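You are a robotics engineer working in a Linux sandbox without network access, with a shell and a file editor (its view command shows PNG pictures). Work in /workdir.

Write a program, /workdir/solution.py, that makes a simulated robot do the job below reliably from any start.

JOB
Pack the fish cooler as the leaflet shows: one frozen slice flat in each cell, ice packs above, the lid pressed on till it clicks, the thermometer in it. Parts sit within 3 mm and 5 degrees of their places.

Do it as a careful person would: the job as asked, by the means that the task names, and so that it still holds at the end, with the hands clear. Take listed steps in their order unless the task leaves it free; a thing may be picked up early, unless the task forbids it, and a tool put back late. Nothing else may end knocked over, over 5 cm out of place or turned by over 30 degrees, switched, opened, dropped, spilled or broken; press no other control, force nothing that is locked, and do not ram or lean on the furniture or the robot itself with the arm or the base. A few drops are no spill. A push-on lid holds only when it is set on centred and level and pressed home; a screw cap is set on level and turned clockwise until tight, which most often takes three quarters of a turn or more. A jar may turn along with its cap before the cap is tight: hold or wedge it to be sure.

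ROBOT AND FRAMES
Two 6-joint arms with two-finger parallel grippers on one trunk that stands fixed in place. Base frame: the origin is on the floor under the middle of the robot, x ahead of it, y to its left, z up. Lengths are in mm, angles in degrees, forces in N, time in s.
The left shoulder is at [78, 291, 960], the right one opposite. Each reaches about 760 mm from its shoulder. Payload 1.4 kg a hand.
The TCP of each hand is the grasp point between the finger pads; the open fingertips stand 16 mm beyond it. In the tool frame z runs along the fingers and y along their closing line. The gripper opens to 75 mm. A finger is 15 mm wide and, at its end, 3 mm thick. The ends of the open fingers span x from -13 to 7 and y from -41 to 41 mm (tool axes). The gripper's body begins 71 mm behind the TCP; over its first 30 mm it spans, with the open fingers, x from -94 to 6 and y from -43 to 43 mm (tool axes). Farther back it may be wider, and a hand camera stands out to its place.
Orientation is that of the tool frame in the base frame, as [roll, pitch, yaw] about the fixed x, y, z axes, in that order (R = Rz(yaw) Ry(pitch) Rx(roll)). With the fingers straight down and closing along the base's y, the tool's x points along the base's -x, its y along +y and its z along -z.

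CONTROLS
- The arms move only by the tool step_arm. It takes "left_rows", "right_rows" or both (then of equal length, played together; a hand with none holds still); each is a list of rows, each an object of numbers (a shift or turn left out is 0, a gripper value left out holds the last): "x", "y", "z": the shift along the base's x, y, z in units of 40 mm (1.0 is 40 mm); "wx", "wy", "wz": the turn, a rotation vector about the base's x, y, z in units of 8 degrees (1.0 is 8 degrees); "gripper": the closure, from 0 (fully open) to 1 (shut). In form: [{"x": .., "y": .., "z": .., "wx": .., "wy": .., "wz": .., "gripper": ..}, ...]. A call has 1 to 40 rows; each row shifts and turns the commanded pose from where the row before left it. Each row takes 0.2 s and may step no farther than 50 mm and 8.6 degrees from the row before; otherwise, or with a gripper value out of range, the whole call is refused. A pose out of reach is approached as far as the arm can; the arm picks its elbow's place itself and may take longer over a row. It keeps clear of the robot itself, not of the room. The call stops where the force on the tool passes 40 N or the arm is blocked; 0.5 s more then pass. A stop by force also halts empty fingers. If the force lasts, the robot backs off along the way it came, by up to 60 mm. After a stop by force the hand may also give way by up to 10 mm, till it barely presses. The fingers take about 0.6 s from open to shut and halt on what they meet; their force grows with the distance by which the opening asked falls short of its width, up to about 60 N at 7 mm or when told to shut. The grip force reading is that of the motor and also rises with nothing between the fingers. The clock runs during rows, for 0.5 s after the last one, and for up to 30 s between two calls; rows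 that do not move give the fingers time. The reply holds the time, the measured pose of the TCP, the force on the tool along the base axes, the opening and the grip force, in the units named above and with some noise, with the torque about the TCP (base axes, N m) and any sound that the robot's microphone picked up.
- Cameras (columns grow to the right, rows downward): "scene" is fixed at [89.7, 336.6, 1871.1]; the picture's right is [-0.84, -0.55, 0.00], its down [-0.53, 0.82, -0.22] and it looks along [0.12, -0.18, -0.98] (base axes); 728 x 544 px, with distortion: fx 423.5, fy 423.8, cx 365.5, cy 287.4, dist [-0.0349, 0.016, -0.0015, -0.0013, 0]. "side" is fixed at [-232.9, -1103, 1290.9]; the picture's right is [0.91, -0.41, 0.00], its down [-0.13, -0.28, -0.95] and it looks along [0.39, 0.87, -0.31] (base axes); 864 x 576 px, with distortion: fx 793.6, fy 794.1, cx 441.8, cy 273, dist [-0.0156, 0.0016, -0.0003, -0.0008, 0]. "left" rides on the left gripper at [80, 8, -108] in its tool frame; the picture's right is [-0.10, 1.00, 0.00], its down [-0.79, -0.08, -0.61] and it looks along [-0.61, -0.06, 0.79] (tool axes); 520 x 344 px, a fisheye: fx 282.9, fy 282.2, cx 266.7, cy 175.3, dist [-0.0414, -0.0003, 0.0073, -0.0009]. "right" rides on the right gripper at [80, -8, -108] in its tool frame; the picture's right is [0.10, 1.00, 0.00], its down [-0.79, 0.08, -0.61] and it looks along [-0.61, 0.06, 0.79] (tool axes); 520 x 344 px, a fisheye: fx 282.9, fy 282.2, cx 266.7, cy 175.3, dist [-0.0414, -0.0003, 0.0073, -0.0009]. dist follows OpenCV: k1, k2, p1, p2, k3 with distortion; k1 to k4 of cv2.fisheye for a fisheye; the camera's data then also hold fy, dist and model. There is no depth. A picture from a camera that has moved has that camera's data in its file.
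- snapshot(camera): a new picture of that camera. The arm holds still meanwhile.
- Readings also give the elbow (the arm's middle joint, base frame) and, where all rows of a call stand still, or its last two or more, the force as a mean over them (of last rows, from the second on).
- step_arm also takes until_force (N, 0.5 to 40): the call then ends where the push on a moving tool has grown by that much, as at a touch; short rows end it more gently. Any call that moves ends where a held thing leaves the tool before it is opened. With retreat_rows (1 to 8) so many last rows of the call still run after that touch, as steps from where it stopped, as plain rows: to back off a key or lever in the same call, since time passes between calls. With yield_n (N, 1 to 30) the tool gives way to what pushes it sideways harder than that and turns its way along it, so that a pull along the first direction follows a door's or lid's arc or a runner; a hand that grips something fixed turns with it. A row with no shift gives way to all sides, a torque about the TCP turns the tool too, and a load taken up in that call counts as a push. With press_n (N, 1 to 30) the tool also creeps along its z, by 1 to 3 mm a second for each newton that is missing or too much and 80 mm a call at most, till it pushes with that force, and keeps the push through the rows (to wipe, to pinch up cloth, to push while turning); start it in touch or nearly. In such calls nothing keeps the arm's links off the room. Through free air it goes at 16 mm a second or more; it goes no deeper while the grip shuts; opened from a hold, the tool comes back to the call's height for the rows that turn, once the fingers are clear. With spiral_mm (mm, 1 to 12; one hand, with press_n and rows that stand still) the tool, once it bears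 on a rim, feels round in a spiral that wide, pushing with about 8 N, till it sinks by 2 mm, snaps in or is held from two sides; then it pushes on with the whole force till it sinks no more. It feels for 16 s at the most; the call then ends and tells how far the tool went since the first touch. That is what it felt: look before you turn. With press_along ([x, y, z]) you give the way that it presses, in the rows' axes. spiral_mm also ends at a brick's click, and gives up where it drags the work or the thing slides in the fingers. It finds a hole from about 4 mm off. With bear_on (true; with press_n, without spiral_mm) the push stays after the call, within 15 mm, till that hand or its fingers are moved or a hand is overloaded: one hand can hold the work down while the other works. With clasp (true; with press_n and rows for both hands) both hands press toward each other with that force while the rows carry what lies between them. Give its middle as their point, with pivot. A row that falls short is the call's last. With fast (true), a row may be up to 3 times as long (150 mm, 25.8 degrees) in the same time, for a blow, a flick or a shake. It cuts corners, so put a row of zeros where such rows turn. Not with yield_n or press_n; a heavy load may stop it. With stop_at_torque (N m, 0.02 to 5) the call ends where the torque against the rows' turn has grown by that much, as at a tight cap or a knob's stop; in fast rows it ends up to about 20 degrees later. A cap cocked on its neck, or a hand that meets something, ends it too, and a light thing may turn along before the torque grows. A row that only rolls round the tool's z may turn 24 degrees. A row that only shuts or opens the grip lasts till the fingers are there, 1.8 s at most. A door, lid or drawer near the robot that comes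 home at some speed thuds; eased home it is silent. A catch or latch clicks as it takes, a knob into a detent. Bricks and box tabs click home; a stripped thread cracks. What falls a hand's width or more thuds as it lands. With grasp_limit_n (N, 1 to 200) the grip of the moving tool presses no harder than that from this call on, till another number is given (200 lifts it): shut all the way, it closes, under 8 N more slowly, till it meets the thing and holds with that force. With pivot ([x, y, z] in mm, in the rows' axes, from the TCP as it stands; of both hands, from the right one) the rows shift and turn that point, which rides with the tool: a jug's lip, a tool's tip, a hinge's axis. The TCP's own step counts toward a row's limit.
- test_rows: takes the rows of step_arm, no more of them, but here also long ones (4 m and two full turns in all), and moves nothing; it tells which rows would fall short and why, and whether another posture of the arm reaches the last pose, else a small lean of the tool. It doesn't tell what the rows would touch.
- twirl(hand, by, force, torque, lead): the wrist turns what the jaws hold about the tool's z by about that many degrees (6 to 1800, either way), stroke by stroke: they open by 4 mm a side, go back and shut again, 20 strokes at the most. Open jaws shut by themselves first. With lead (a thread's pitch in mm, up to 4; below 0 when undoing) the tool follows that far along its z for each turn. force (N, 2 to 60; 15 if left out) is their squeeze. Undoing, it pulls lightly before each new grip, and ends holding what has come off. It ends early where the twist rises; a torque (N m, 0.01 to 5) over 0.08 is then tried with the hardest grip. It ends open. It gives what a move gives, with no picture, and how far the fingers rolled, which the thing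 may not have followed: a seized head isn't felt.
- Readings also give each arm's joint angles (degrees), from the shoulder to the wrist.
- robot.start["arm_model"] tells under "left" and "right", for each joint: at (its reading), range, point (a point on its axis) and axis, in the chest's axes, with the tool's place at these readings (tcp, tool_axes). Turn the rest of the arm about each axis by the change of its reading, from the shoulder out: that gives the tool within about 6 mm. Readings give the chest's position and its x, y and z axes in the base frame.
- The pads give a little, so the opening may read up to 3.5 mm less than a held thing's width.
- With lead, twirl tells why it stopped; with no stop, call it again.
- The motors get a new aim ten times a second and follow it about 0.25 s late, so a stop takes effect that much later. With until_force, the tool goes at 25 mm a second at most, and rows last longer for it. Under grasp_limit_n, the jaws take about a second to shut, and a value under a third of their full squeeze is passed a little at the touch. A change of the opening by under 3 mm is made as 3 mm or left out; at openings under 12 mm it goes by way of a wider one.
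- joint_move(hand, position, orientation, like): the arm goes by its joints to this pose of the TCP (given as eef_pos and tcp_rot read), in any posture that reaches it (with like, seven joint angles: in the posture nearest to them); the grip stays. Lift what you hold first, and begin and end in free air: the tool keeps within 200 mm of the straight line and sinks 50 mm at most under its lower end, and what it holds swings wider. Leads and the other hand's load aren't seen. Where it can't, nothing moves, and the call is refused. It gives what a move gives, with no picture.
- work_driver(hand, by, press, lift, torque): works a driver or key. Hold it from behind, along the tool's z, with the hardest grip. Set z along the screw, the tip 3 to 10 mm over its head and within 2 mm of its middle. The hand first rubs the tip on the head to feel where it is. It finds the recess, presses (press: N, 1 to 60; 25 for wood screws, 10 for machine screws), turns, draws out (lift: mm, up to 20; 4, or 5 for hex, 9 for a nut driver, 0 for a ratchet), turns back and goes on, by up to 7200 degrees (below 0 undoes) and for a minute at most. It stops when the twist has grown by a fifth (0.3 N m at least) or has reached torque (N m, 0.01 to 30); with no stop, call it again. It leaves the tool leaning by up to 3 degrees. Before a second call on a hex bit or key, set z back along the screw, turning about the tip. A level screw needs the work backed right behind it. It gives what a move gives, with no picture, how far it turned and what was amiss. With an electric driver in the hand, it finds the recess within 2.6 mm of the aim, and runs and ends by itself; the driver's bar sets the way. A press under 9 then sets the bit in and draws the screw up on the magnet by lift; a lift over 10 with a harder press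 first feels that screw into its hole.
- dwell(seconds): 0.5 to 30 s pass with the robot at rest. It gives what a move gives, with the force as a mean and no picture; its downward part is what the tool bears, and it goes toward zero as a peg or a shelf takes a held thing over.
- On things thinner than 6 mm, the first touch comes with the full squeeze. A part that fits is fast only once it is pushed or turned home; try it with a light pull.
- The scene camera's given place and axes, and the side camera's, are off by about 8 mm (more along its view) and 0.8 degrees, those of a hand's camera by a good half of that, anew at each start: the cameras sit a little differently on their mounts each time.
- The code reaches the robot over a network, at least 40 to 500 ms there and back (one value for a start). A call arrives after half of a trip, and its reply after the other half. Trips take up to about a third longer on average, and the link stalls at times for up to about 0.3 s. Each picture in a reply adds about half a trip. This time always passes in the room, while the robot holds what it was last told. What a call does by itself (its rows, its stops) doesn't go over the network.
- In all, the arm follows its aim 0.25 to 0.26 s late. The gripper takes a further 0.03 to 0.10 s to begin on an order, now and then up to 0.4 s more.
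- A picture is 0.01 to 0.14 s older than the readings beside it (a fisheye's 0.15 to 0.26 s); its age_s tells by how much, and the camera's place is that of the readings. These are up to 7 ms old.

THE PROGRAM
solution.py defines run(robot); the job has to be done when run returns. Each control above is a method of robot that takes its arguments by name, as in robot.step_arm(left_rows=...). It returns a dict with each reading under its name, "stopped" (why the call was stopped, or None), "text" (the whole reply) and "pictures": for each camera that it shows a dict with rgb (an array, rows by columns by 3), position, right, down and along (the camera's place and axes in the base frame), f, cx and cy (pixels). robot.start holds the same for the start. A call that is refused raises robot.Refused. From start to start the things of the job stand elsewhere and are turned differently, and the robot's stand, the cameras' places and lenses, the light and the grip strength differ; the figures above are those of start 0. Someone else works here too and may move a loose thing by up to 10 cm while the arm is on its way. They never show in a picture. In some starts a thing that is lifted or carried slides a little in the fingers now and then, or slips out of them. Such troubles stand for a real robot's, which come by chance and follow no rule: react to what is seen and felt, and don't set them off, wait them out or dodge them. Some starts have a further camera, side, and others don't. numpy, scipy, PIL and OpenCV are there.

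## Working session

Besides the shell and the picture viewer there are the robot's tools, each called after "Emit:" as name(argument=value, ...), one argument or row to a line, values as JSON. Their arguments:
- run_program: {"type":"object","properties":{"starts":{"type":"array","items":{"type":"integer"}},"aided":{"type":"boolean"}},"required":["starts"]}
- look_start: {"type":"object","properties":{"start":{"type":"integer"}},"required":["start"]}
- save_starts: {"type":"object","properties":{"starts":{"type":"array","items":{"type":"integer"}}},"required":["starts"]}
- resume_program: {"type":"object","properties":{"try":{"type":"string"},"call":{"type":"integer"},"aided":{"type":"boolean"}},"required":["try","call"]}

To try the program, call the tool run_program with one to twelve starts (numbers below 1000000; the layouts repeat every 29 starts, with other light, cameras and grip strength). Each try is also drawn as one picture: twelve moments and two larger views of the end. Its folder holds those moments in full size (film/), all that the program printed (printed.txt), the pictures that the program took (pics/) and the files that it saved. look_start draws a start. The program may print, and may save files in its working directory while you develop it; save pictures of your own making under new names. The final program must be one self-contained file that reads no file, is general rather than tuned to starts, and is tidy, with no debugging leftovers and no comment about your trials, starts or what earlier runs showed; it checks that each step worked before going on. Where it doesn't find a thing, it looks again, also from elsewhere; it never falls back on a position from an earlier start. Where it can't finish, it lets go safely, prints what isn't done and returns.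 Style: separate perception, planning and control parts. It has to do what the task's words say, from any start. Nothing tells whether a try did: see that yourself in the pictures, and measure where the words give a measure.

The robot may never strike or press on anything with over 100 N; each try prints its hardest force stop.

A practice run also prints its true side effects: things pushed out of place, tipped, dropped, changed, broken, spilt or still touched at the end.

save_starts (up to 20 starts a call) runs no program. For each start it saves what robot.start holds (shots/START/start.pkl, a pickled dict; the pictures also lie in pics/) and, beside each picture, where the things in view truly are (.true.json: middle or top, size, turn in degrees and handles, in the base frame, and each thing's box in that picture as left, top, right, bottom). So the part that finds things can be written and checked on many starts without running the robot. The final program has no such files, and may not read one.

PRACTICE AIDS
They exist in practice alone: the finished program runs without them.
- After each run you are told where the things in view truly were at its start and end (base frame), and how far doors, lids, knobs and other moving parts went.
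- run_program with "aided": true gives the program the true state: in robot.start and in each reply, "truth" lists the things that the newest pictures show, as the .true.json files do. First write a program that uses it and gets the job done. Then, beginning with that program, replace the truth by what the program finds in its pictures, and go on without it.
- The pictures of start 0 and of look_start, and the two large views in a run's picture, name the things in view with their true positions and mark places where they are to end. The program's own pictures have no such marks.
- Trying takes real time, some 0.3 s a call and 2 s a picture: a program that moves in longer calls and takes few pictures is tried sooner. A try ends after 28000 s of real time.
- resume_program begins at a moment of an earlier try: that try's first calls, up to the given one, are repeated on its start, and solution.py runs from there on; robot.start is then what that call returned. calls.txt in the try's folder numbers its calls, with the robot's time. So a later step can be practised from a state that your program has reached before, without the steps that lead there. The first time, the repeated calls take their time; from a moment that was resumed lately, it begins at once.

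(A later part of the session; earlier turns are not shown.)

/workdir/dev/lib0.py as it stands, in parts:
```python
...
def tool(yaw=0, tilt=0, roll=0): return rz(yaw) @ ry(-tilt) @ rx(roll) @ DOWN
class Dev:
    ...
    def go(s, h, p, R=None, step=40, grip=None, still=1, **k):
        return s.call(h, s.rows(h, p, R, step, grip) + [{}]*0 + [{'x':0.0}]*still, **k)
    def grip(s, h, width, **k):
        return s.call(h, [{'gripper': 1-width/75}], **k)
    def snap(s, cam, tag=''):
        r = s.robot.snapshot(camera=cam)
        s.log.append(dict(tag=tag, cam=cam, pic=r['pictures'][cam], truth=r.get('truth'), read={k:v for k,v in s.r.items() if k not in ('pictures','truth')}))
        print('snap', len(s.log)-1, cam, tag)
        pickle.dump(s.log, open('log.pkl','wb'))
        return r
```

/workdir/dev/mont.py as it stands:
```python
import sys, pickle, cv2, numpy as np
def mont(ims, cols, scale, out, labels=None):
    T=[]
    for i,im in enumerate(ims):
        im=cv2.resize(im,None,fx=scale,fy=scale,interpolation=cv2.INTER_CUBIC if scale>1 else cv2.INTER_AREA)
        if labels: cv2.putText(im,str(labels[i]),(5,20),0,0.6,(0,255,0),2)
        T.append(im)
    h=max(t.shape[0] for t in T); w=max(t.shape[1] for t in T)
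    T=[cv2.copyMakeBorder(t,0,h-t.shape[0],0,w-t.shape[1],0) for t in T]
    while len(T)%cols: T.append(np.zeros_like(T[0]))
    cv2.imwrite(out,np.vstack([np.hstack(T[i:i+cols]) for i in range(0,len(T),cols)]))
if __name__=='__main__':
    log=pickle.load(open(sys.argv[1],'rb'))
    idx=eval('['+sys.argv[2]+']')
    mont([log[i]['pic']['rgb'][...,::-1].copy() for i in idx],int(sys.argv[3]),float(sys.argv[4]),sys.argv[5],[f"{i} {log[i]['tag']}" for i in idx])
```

View /workdir/v/a.png

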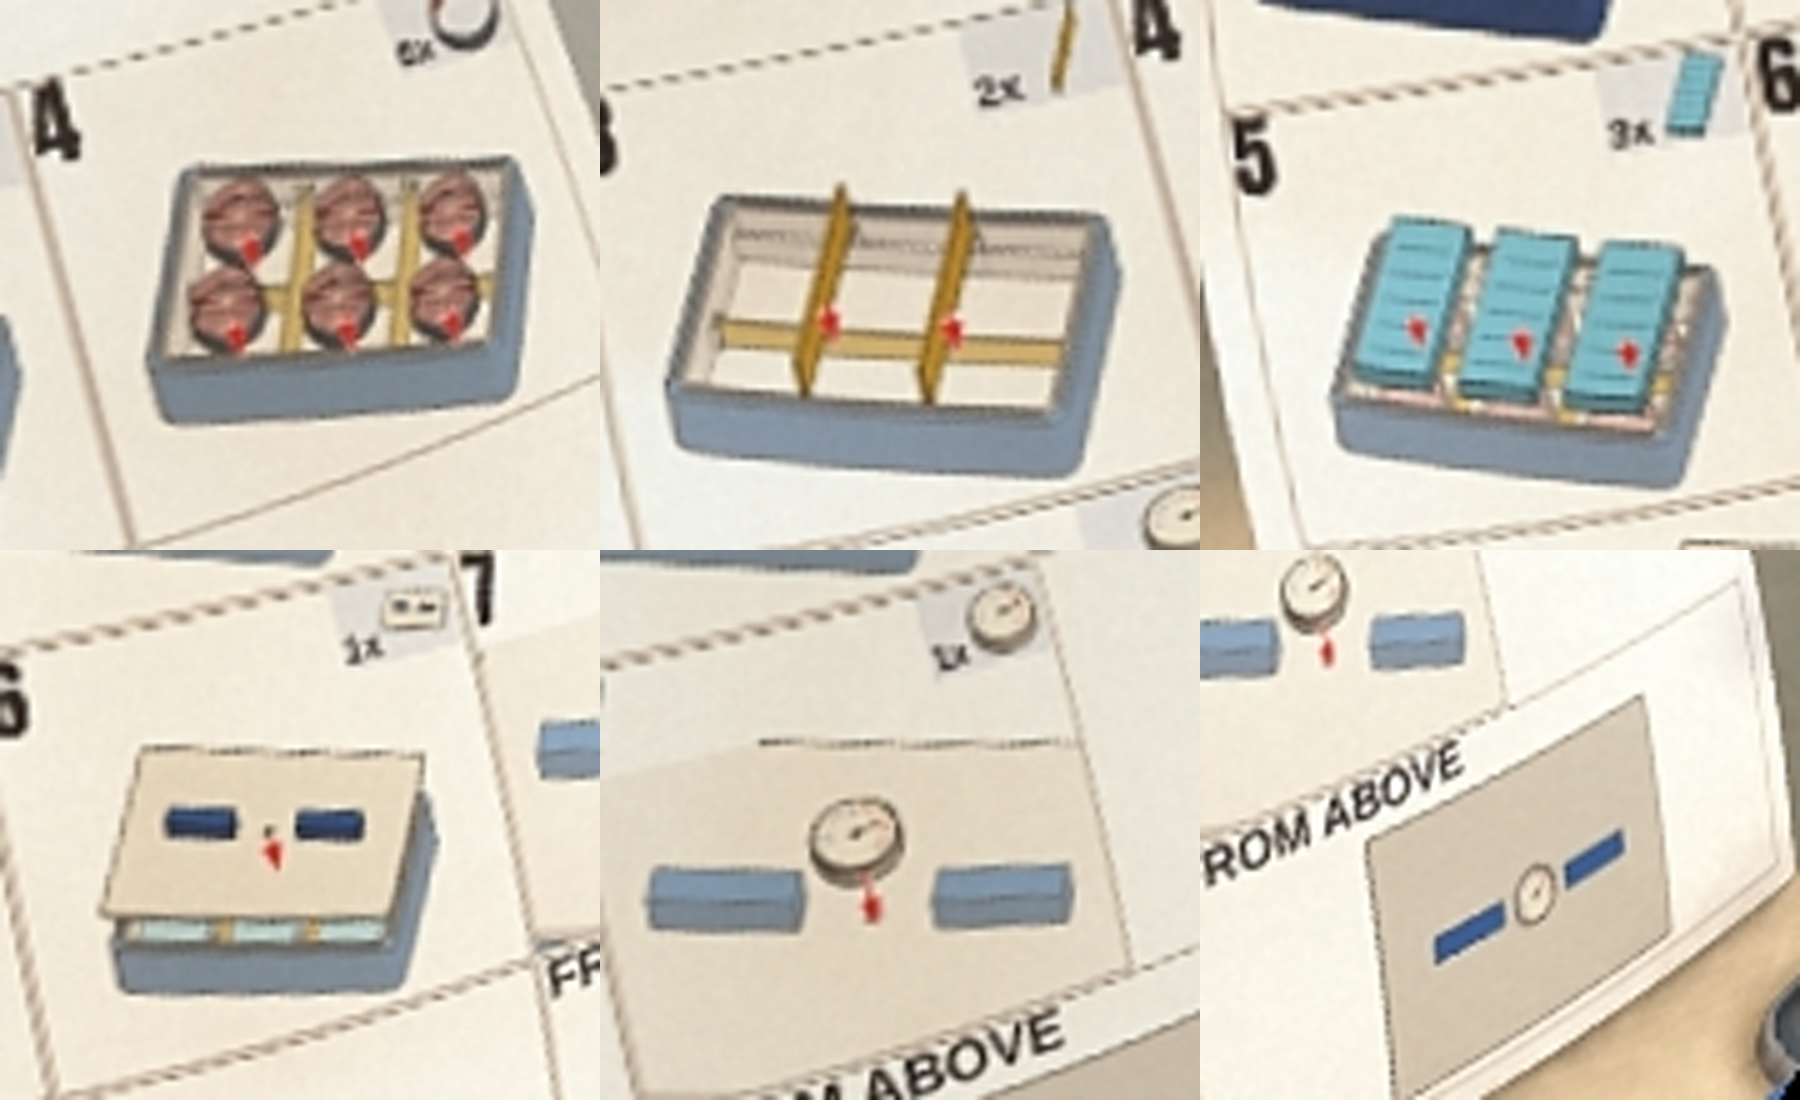

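View /workdir/v/b.png

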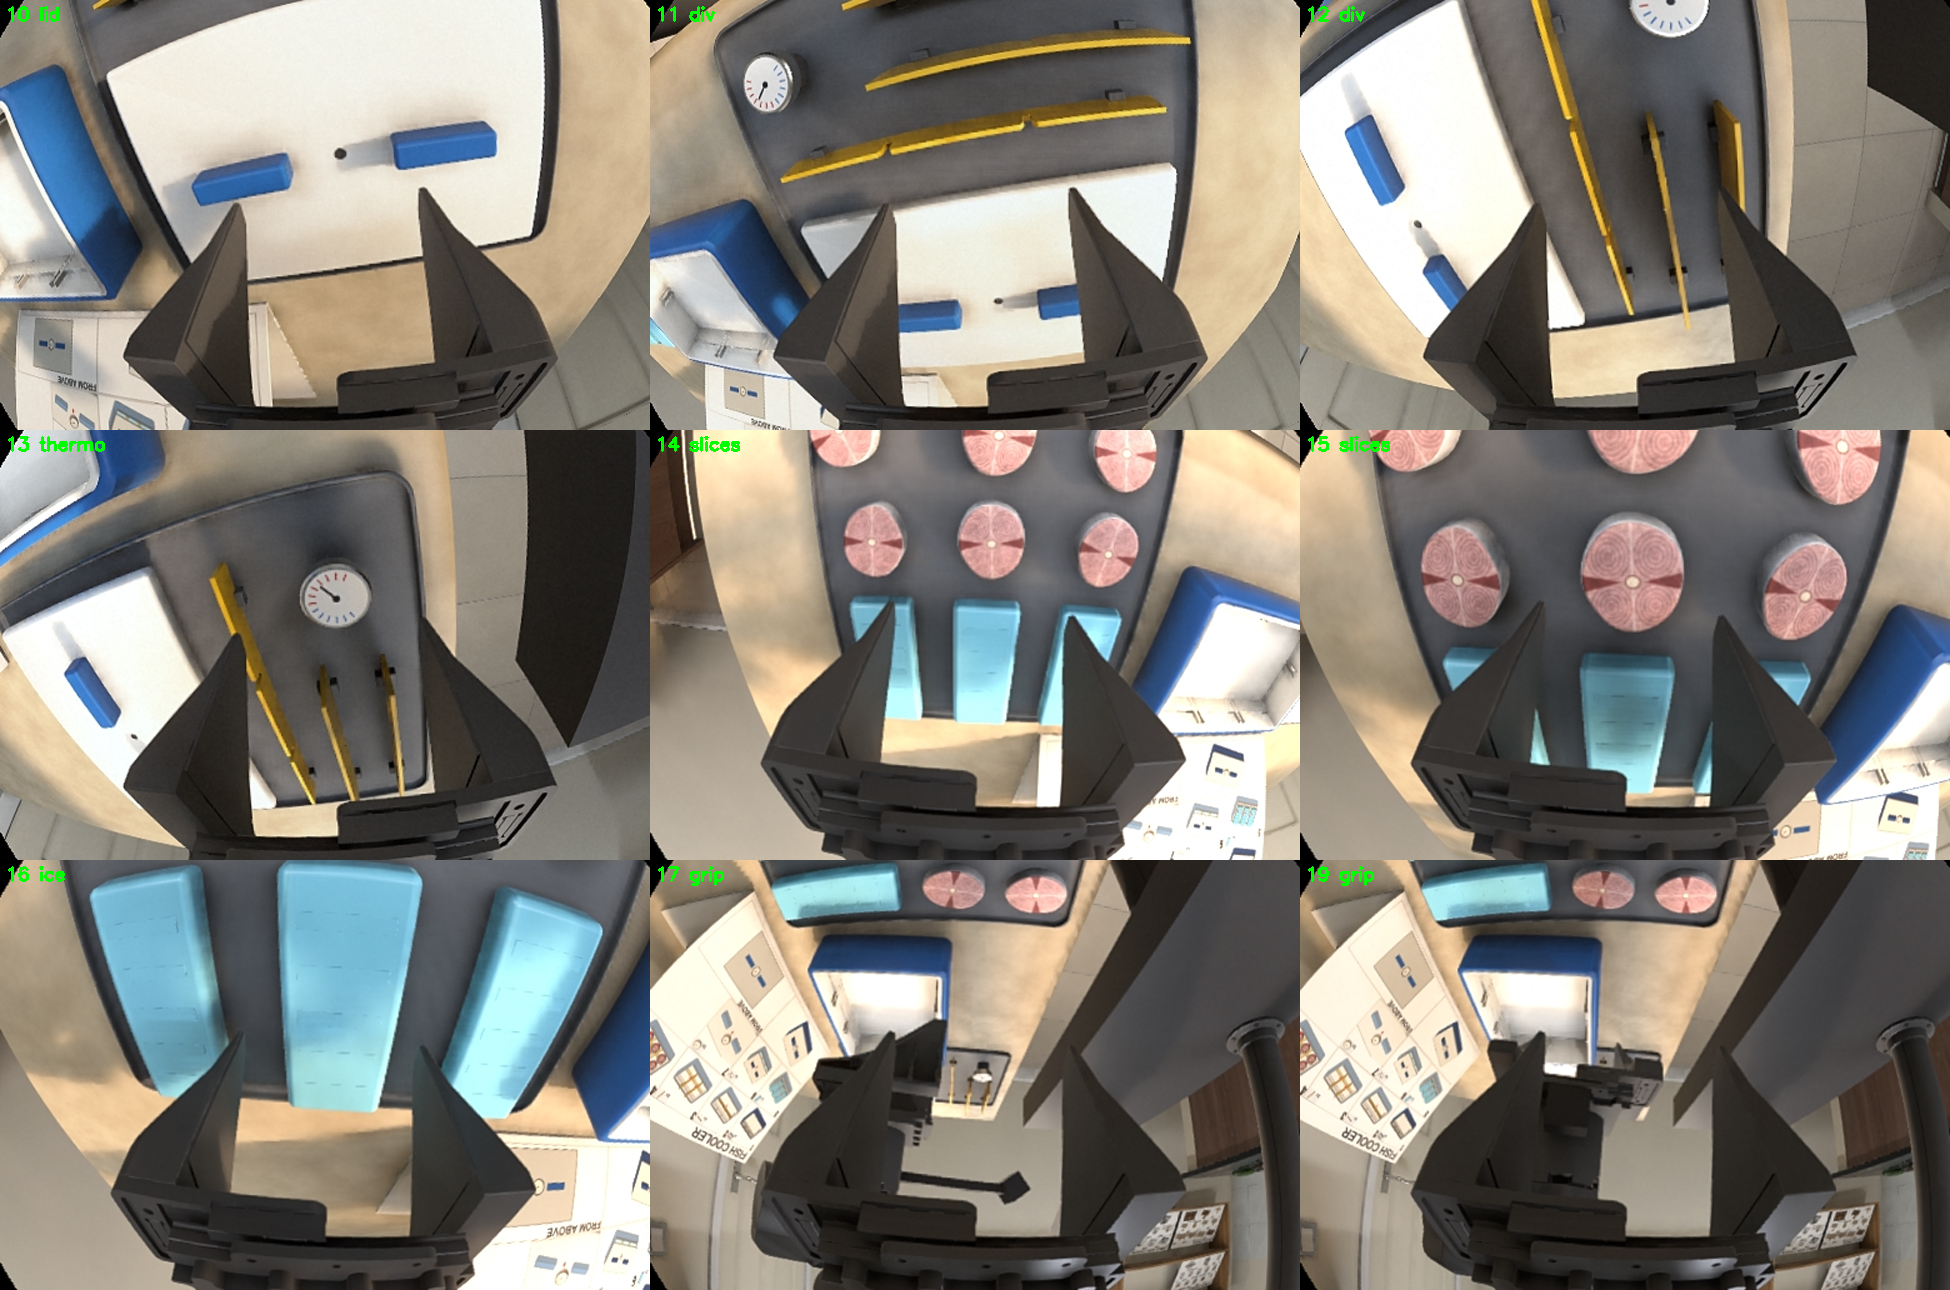

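```bash
cd /workdir; python3 - <<'E'
import pickle, cv2, sys
sys.path.insert(0,'dev')
from mont import mont
log=pickle.load(open('runs/005_start0/log.pkl','rb'))
g=lambda i,x0,y0,w=110,h=90: log[i]['pic']['rgb'][y0:y0+h,x0:x0+w,::-1].copy()
mont([g(8,320,0),g(9,320,30),g(8,30,0),g(6,370,40),g(11,270,60),g(18,380,230)],3,5.5,'v/a.png')
E
python3 dev/mont.py runs/005_start0/log.pkl 21,22,23,24 4 0.9 v/b.png
python3 - <<'E'
import pickle, cv2, sys
sys.path.insert(0,'/workdir/dev')
from mont import mont
log=pickle.load(open('/workdir/runs/005_start0/log.pkl','rb'))
import numpy as np
g=lambda i,x0,y0,w=300,h=260: (255*(log[i]['pic']['rgb'][y0:y0+h,x0:x0+w,::-1]/255.)**0.6).astype(np.uint8)
mont([g(18,330,40),g(20,330,40)],2,3,'/workdir/v/c.png')
E
```

```text
(no output)
```

View /workdir/v/a.png

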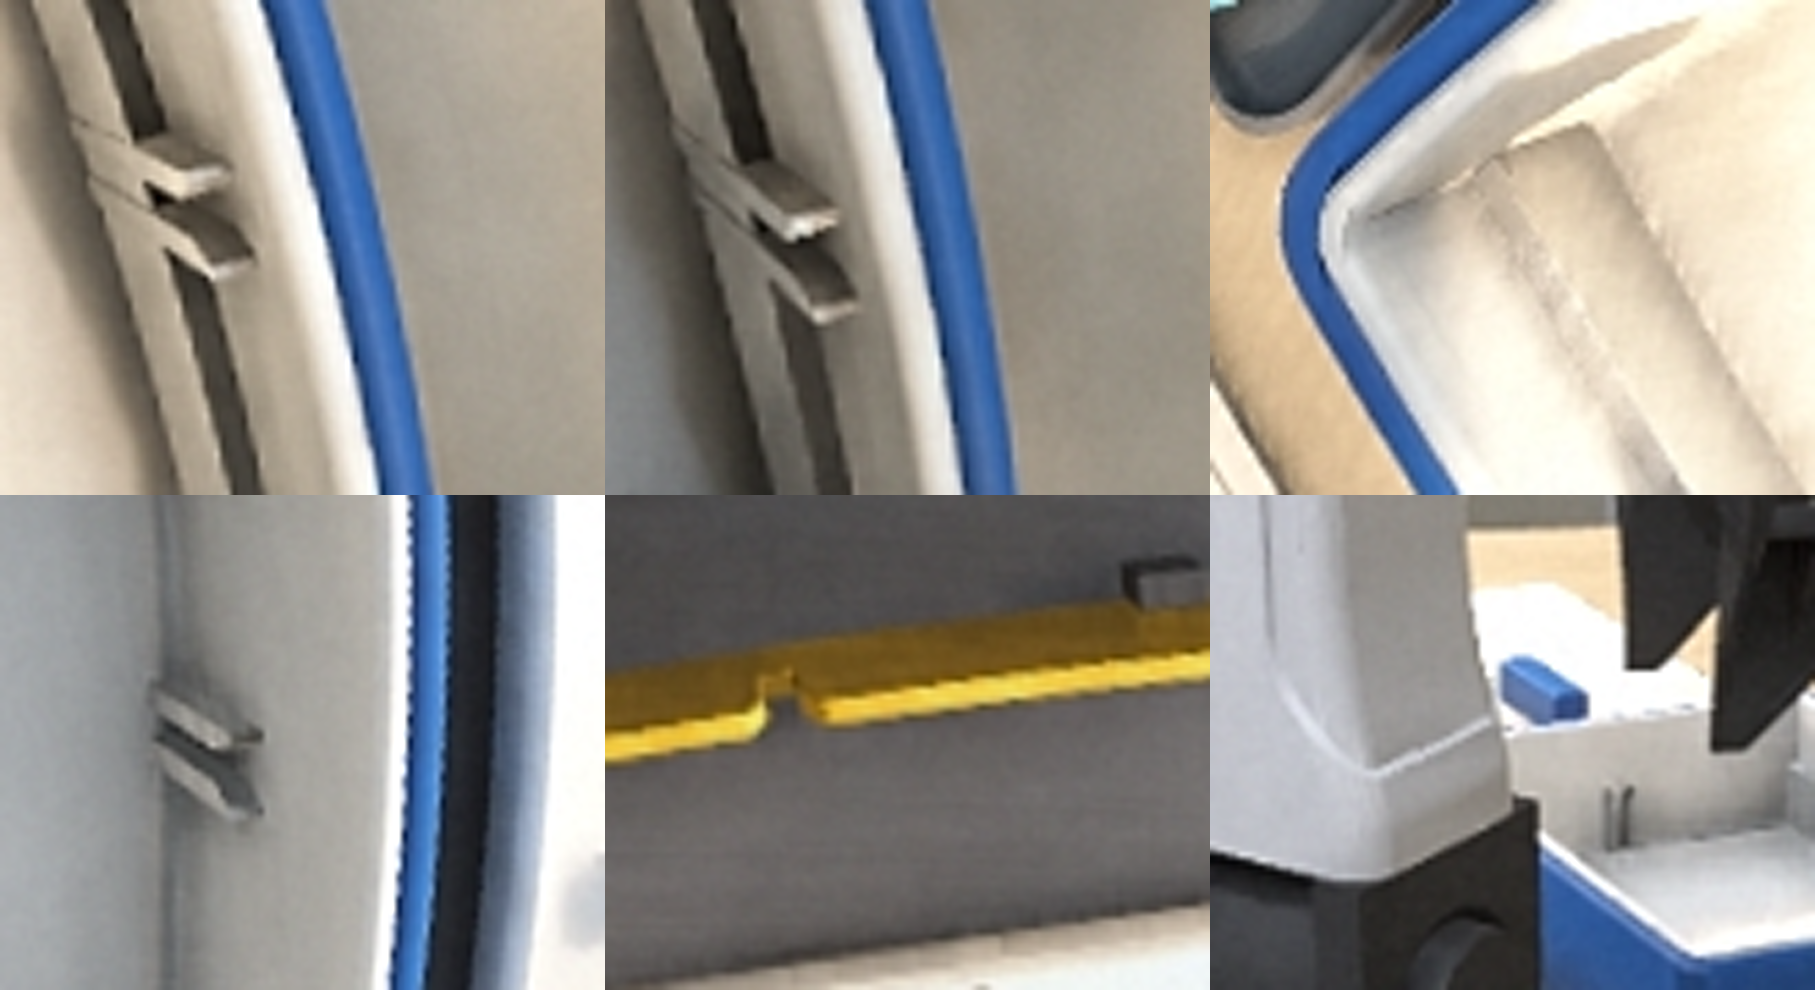

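View /workdir/v/b.png

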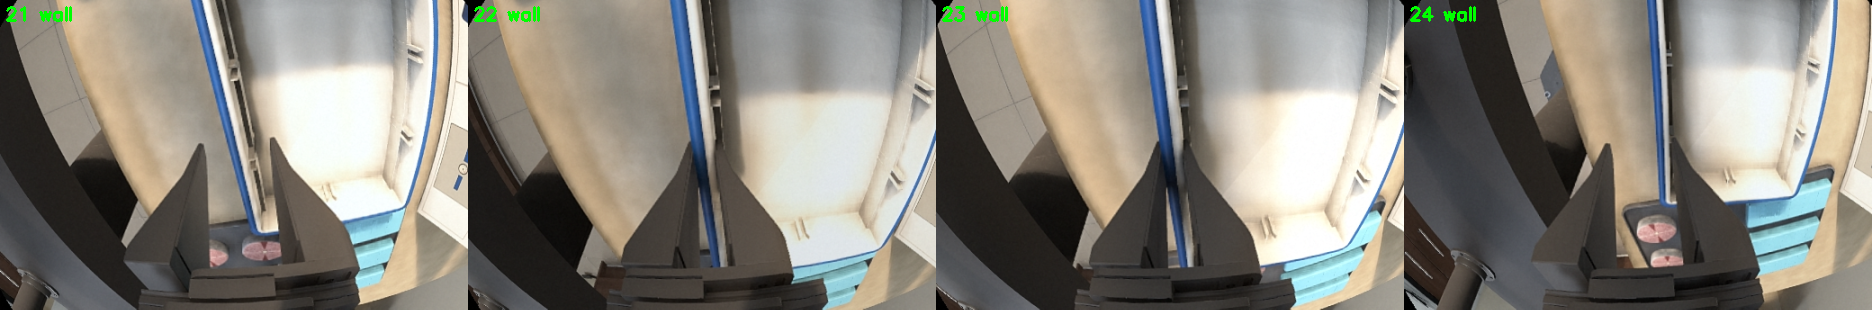

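```bash
cd /workdir/dev; cat > vis0.py <<'E'
import numpy as np, cv2, pickle
from scipy.spatial.transform import Rotation as Rot
from scipy.ndimage import map_coordinates, gaussian_filter1d
def frame(R=np.eye(3), p=(0,0,0)):
    T=np.eye(4); T[:3,:3]=R; T[:3,3]=p; return T
def inv(T): return frame(T[:3,:3].T, -T[:3,:3].T@T[:3,3])
def app(T,P): return P@T[:3,:3].T+T[:3,3]
def flat(x,y,z,yaw): return frame(Rot.from_euler('z',yaw,degrees=True).as_matrix(),(x,y,z))
def twist(v): return frame(Rot.from_rotvec(v[3:],degrees=True).as_matrix(), v[:3])
def untwist(T): return np.r_[T[:3,3],Rot.from_matrix(T[:3,:3]).as_rotvec(degrees=True)]
class View:
    def __init__(s,p):
        s.rgb=p['rgb'].astype(np.float32); s.p=p
        R=np.array([p['right'],p['down'],p['along']]).T
        s.T=frame(Rot.from_matrix(R).as_matrix(),p['position'])
        s.f=np.array([p['f'],p['fy']]); s.c=np.array([p['cx'],p['cy']]); s.k=np.array(p['dist']); s.fish=p['model']=='fisheye'
    def project(s,P):
        k=s.k
        if s.fish:
            r=np.hypot(P[...,0],P[...,1])+1e-9; t=np.arctan2(r,P[...,2]); t2=t*t
            d=t*(1+t2*(k[0]+t2*(k[1]+t2*(k[2]+t2*k[3]))))
            return P[...,:2]*(d/r)[...,None]*s.f+s.c
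        x,y=P[...,0]/P[...,2],P[...,1]/P[...,2]; r2=x*x+y*y
        g=1+r2*(k[0]+r2*(k[1]+r2*k[4]))
        return np.stack([x*g+2*k[2]*x*y+k[3]*(r2+2*x*x), y*g+k[2]*(r2+2*y*y)+2*k[3]*x*y],-1)*s.f+s.c
    def rays(s,uv):
        uv=np.asarray(uv,float).reshape(-1,1,2); K=np.array([[s.f[0],0,s.c[0]],[0,s.f[1],s.c[1]],[0,0,1]])
        q=(cv2.fisheye.undistortPoints(uv,K,s.k) if s.fish else cv2.undistortPoints(uv,K,s.k)).reshape(-1,2)
        r=np.c_[q,np.ones(len(q))]; return r/np.linalg.norm(r,axis=1,keepdims=True)
def rect(a,b,z,step=4,gap=8):
    P=[];N=[];T=[]
    for sx in(-1,1):
        for t in np.arange(-b+gap,b-gap+.1,step): P.append((sx*a,t,z));N.append((sx,0,0));T.append((0,1,0))
        for t in np.arange(-a+gap,a-gap+.1,step): P.append((t,sx*b,z));N.append((0,sx,0));T.append((1,0,0))
    return np.array(P,float),np.array(T,float),np.array(N,float)
def search(v,F,Tco,P,T,N,R,thr=12):
    u=v.project(app(Tco,P)); t=v.project(app(Tco,P+T*.5))-u; t/=np.linalg.norm(t,axis=1,keepdims=True)
    n=np.c_[-t[:,1],t[:,0]]; n*=np.sign(((v.project(app(Tco,P+N*.5))-u)*n).sum(1))[:,None]
    s=np.arange(-R-1,R+1.01,.5)
    prof=0
    for a in(-1,0,1):
        q=u[:,None]+s[None,:,None]*n[:,None]+a*t[:,None]
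        prof=prof+map_coordinates(F,[q[...,1],q[...,0]],order=1,cval=np.nan)/3
    g=np.nan_to_num(prof[:,4:]-prof[:,:-4],nan=-1e3); s=s[2:-2]
    i=np.clip(g.argmax(1),1,len(s)-2); k=np.arange(len(P))
    a,b,c=g[k,i-1],g[k,i],g[k,i+1]
    ok=(b>thr)&(b>=a)&(b>=c)&(a>-500)&(c>-500)
    off=s[i]+.25*(a-c)/np.minimum(a-2*b+c,-1e-6)
    return u+off[:,None]*n,n,ok
def fit(v,F,Tco,P,T,N,Rs=(14,8,4,2.5,2),thr=35):
    for R in Rs:
        q,n,ok=search(v,F,Tco,P,T,N,R,thr)
        res=lambda M:((v.project(app(M,P[ok]))-q[ok])*n[ok]).sum(1)
        for it in range(6):
            r=res(Tco); J=np.array([(res(Tco@twist(np.eye(6)[j]*1e-3))-r)/1e-3 for j in range(6)]).T
            w=1/(1+(r/max(.4,R/(2+it*2)))**2)
            Tco=Tco@twist(-np.linalg.solve(J.T@(w[:,None]*J)+1e-3*np.eye(6),J.T@(w*r)))
    return Tco,res(Tco),q,n,ok
E
cat > t1.py <<'E'
from vis0 import *
from mont import mont
np.set_printoptions(precision=2,suppress=True,linewidth=200)
log=pickle.load(open('../runs/005_start0/log.pkl','rb'))
st=pickle.load(open('../shots/0/start.pkl','rb'))
pics=[st['pictures']['left']]+[log[i]['pic'] for i in (5,6,7,8,9,21,17)]
B=flat(415,180,740,-90); ims=[]
for p in pics:
    v=View(p); F=v.rgb[...,2]-v.rgb[...,0]
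    P,T,N=rect(120,81,62)
    Tco,r,q,n,ok=fit(v,F,inv(v.T)@B,P,T,N,Rs=(20,14,8,4,2.5,2))
    Tc=B@inv(Tco)
    print(ok.sum(),np.median(abs(r)).round(2),'dpos',Tc[:3,3]-v.T[:3,3],'drot',Rot.from_matrix(Tc[:3,:3]@v.T[:3,:3].T).as_rotvec(degrees=True))
    im=p['rgb'][...,::-1].copy()
    for u in v.project(app(inv(v.T)@B,P)): cv2.circle(im,tuple(np.round(u).astype(int)),1,(0,0,255),-1)
    for u in v.project(app(Tco,P)): cv2.circle(im,tuple(np.round(u).astype(int)),1,(0,255,0),-1)
    ims.append(im)
mont(ims,4,.9,'../v/a.png')
E
python3 t1.py
```

```text
173 0.1 dpos [-3.9  10.53 -1.5 ] drot [ 2.55  1.21 -5.28]
135 0.16 dpos [-0.82 10.53  0.99] drot [ 2.26  2.08 -5.19]
124 0.1 dpos [-0.25 10.    1.58] drot [ 2.11  2.27 -5.37]
94 0.11 dpos [-2.02  9.86 -1.99] drot [ 3.65  2.57 -4.86]
116 0.09 dpos [-11.54  -6.04  -4.32] drot [ 1.26  2.65 -5.33]
97 0.07 dpos [-10.87  -7.48  -2.84] drot [ 0.72  2.99 -5.23]
122 0.05 dpos [17.37  2.39  0.88] drot [ 2.76  1.2  -5.24]
120 0.12 dpos [-6.84 -0.69 14.76] drot [-2.53 -0.86  0.69]
```

View /workdir/v/a.png

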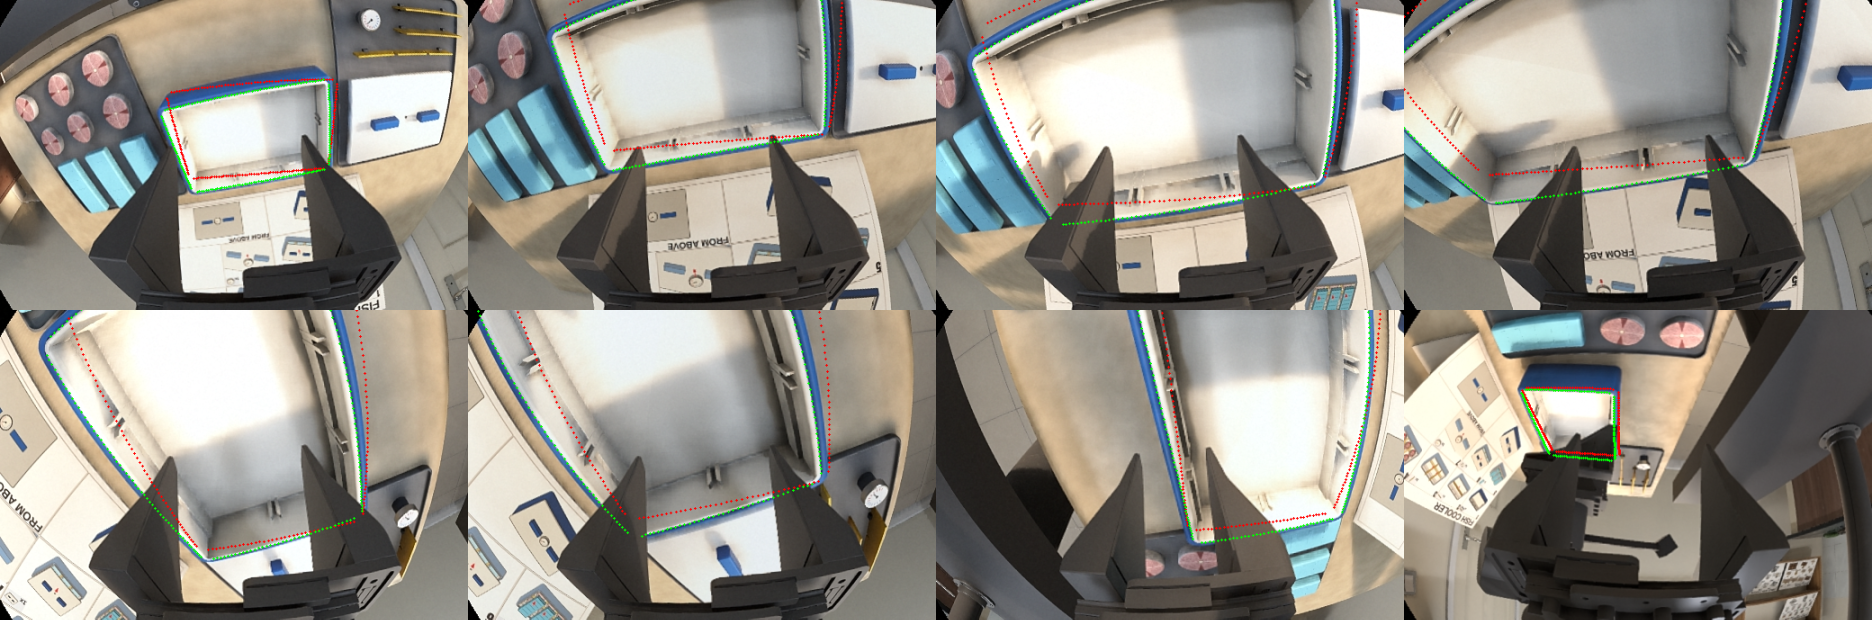

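```bash
cd /workdir; cat > solution.py <<'E'
import sys; sys.path.insert(0,'/workdir/dev')
from lib0 import *
def run(robot):
    d = Dev(robot)
    pickle.dump(robot.start, open('start.pkl','wb'))
    L='left'; R='right'
    b=[t for t in robot.start['truth'] if 'base' in t['name']][0]['centre']
    bx,by=b[0],b[1]
    d.go(R, [280, -380, 980], tool(0, 0))
    P=[(-60,0,930,0,0),(0,0,880,0,10),(30,60,840,0,20),(30,-60,840,0,0),(20,-100,900,0,25),(-20,-40,850,-40,0),(0,-50,850,-85,0),(0,-60,900,-85,20),(0,0,900,0,0),(0,50,850,45,0),(0,60,850,80,0),(0,100,900,75,20),(-40,150,950,0,0),(-120,200,950,-30,0),(-130,50,930,-10,15),(-100,-130,930,0,0),(0,0,880,0,10)]
    for x,y,z,yaw,tilt in P:
        d.go(L,[bx+x,by+y,z],tool(yaw,tilt)); d.snap(L,'cal')
    for w in (0,20,40,56):
        d.grip(L,w); d.snap(L,'fing%d'%w)
    d.go(L,[280,450,980],tool(0,0))
    P=[(-60,-250,950,40,10),(-30,-150,900,30,15),(0,-80,880,20,25),(0,-50,860,60,20),(0,-40,860,90,20),(-50,-30,900,0,25),(-80,-200,900,80,10),(-120,-100,950,30,10)]
    for x,y,z,yaw,tilt in P:
        d.go(R,[bx+x,by+y,z],tool(yaw,tilt)); d.snap(R,'cal')
    for w in (0,20,40,56):
        d.grip(R,w); d.snap(R,'fing%d'%w)
    d.go(R, [250, -400, 980], tool(0, 0))
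    d.snap('scene','clear')
E
```

```text
(no output)
```

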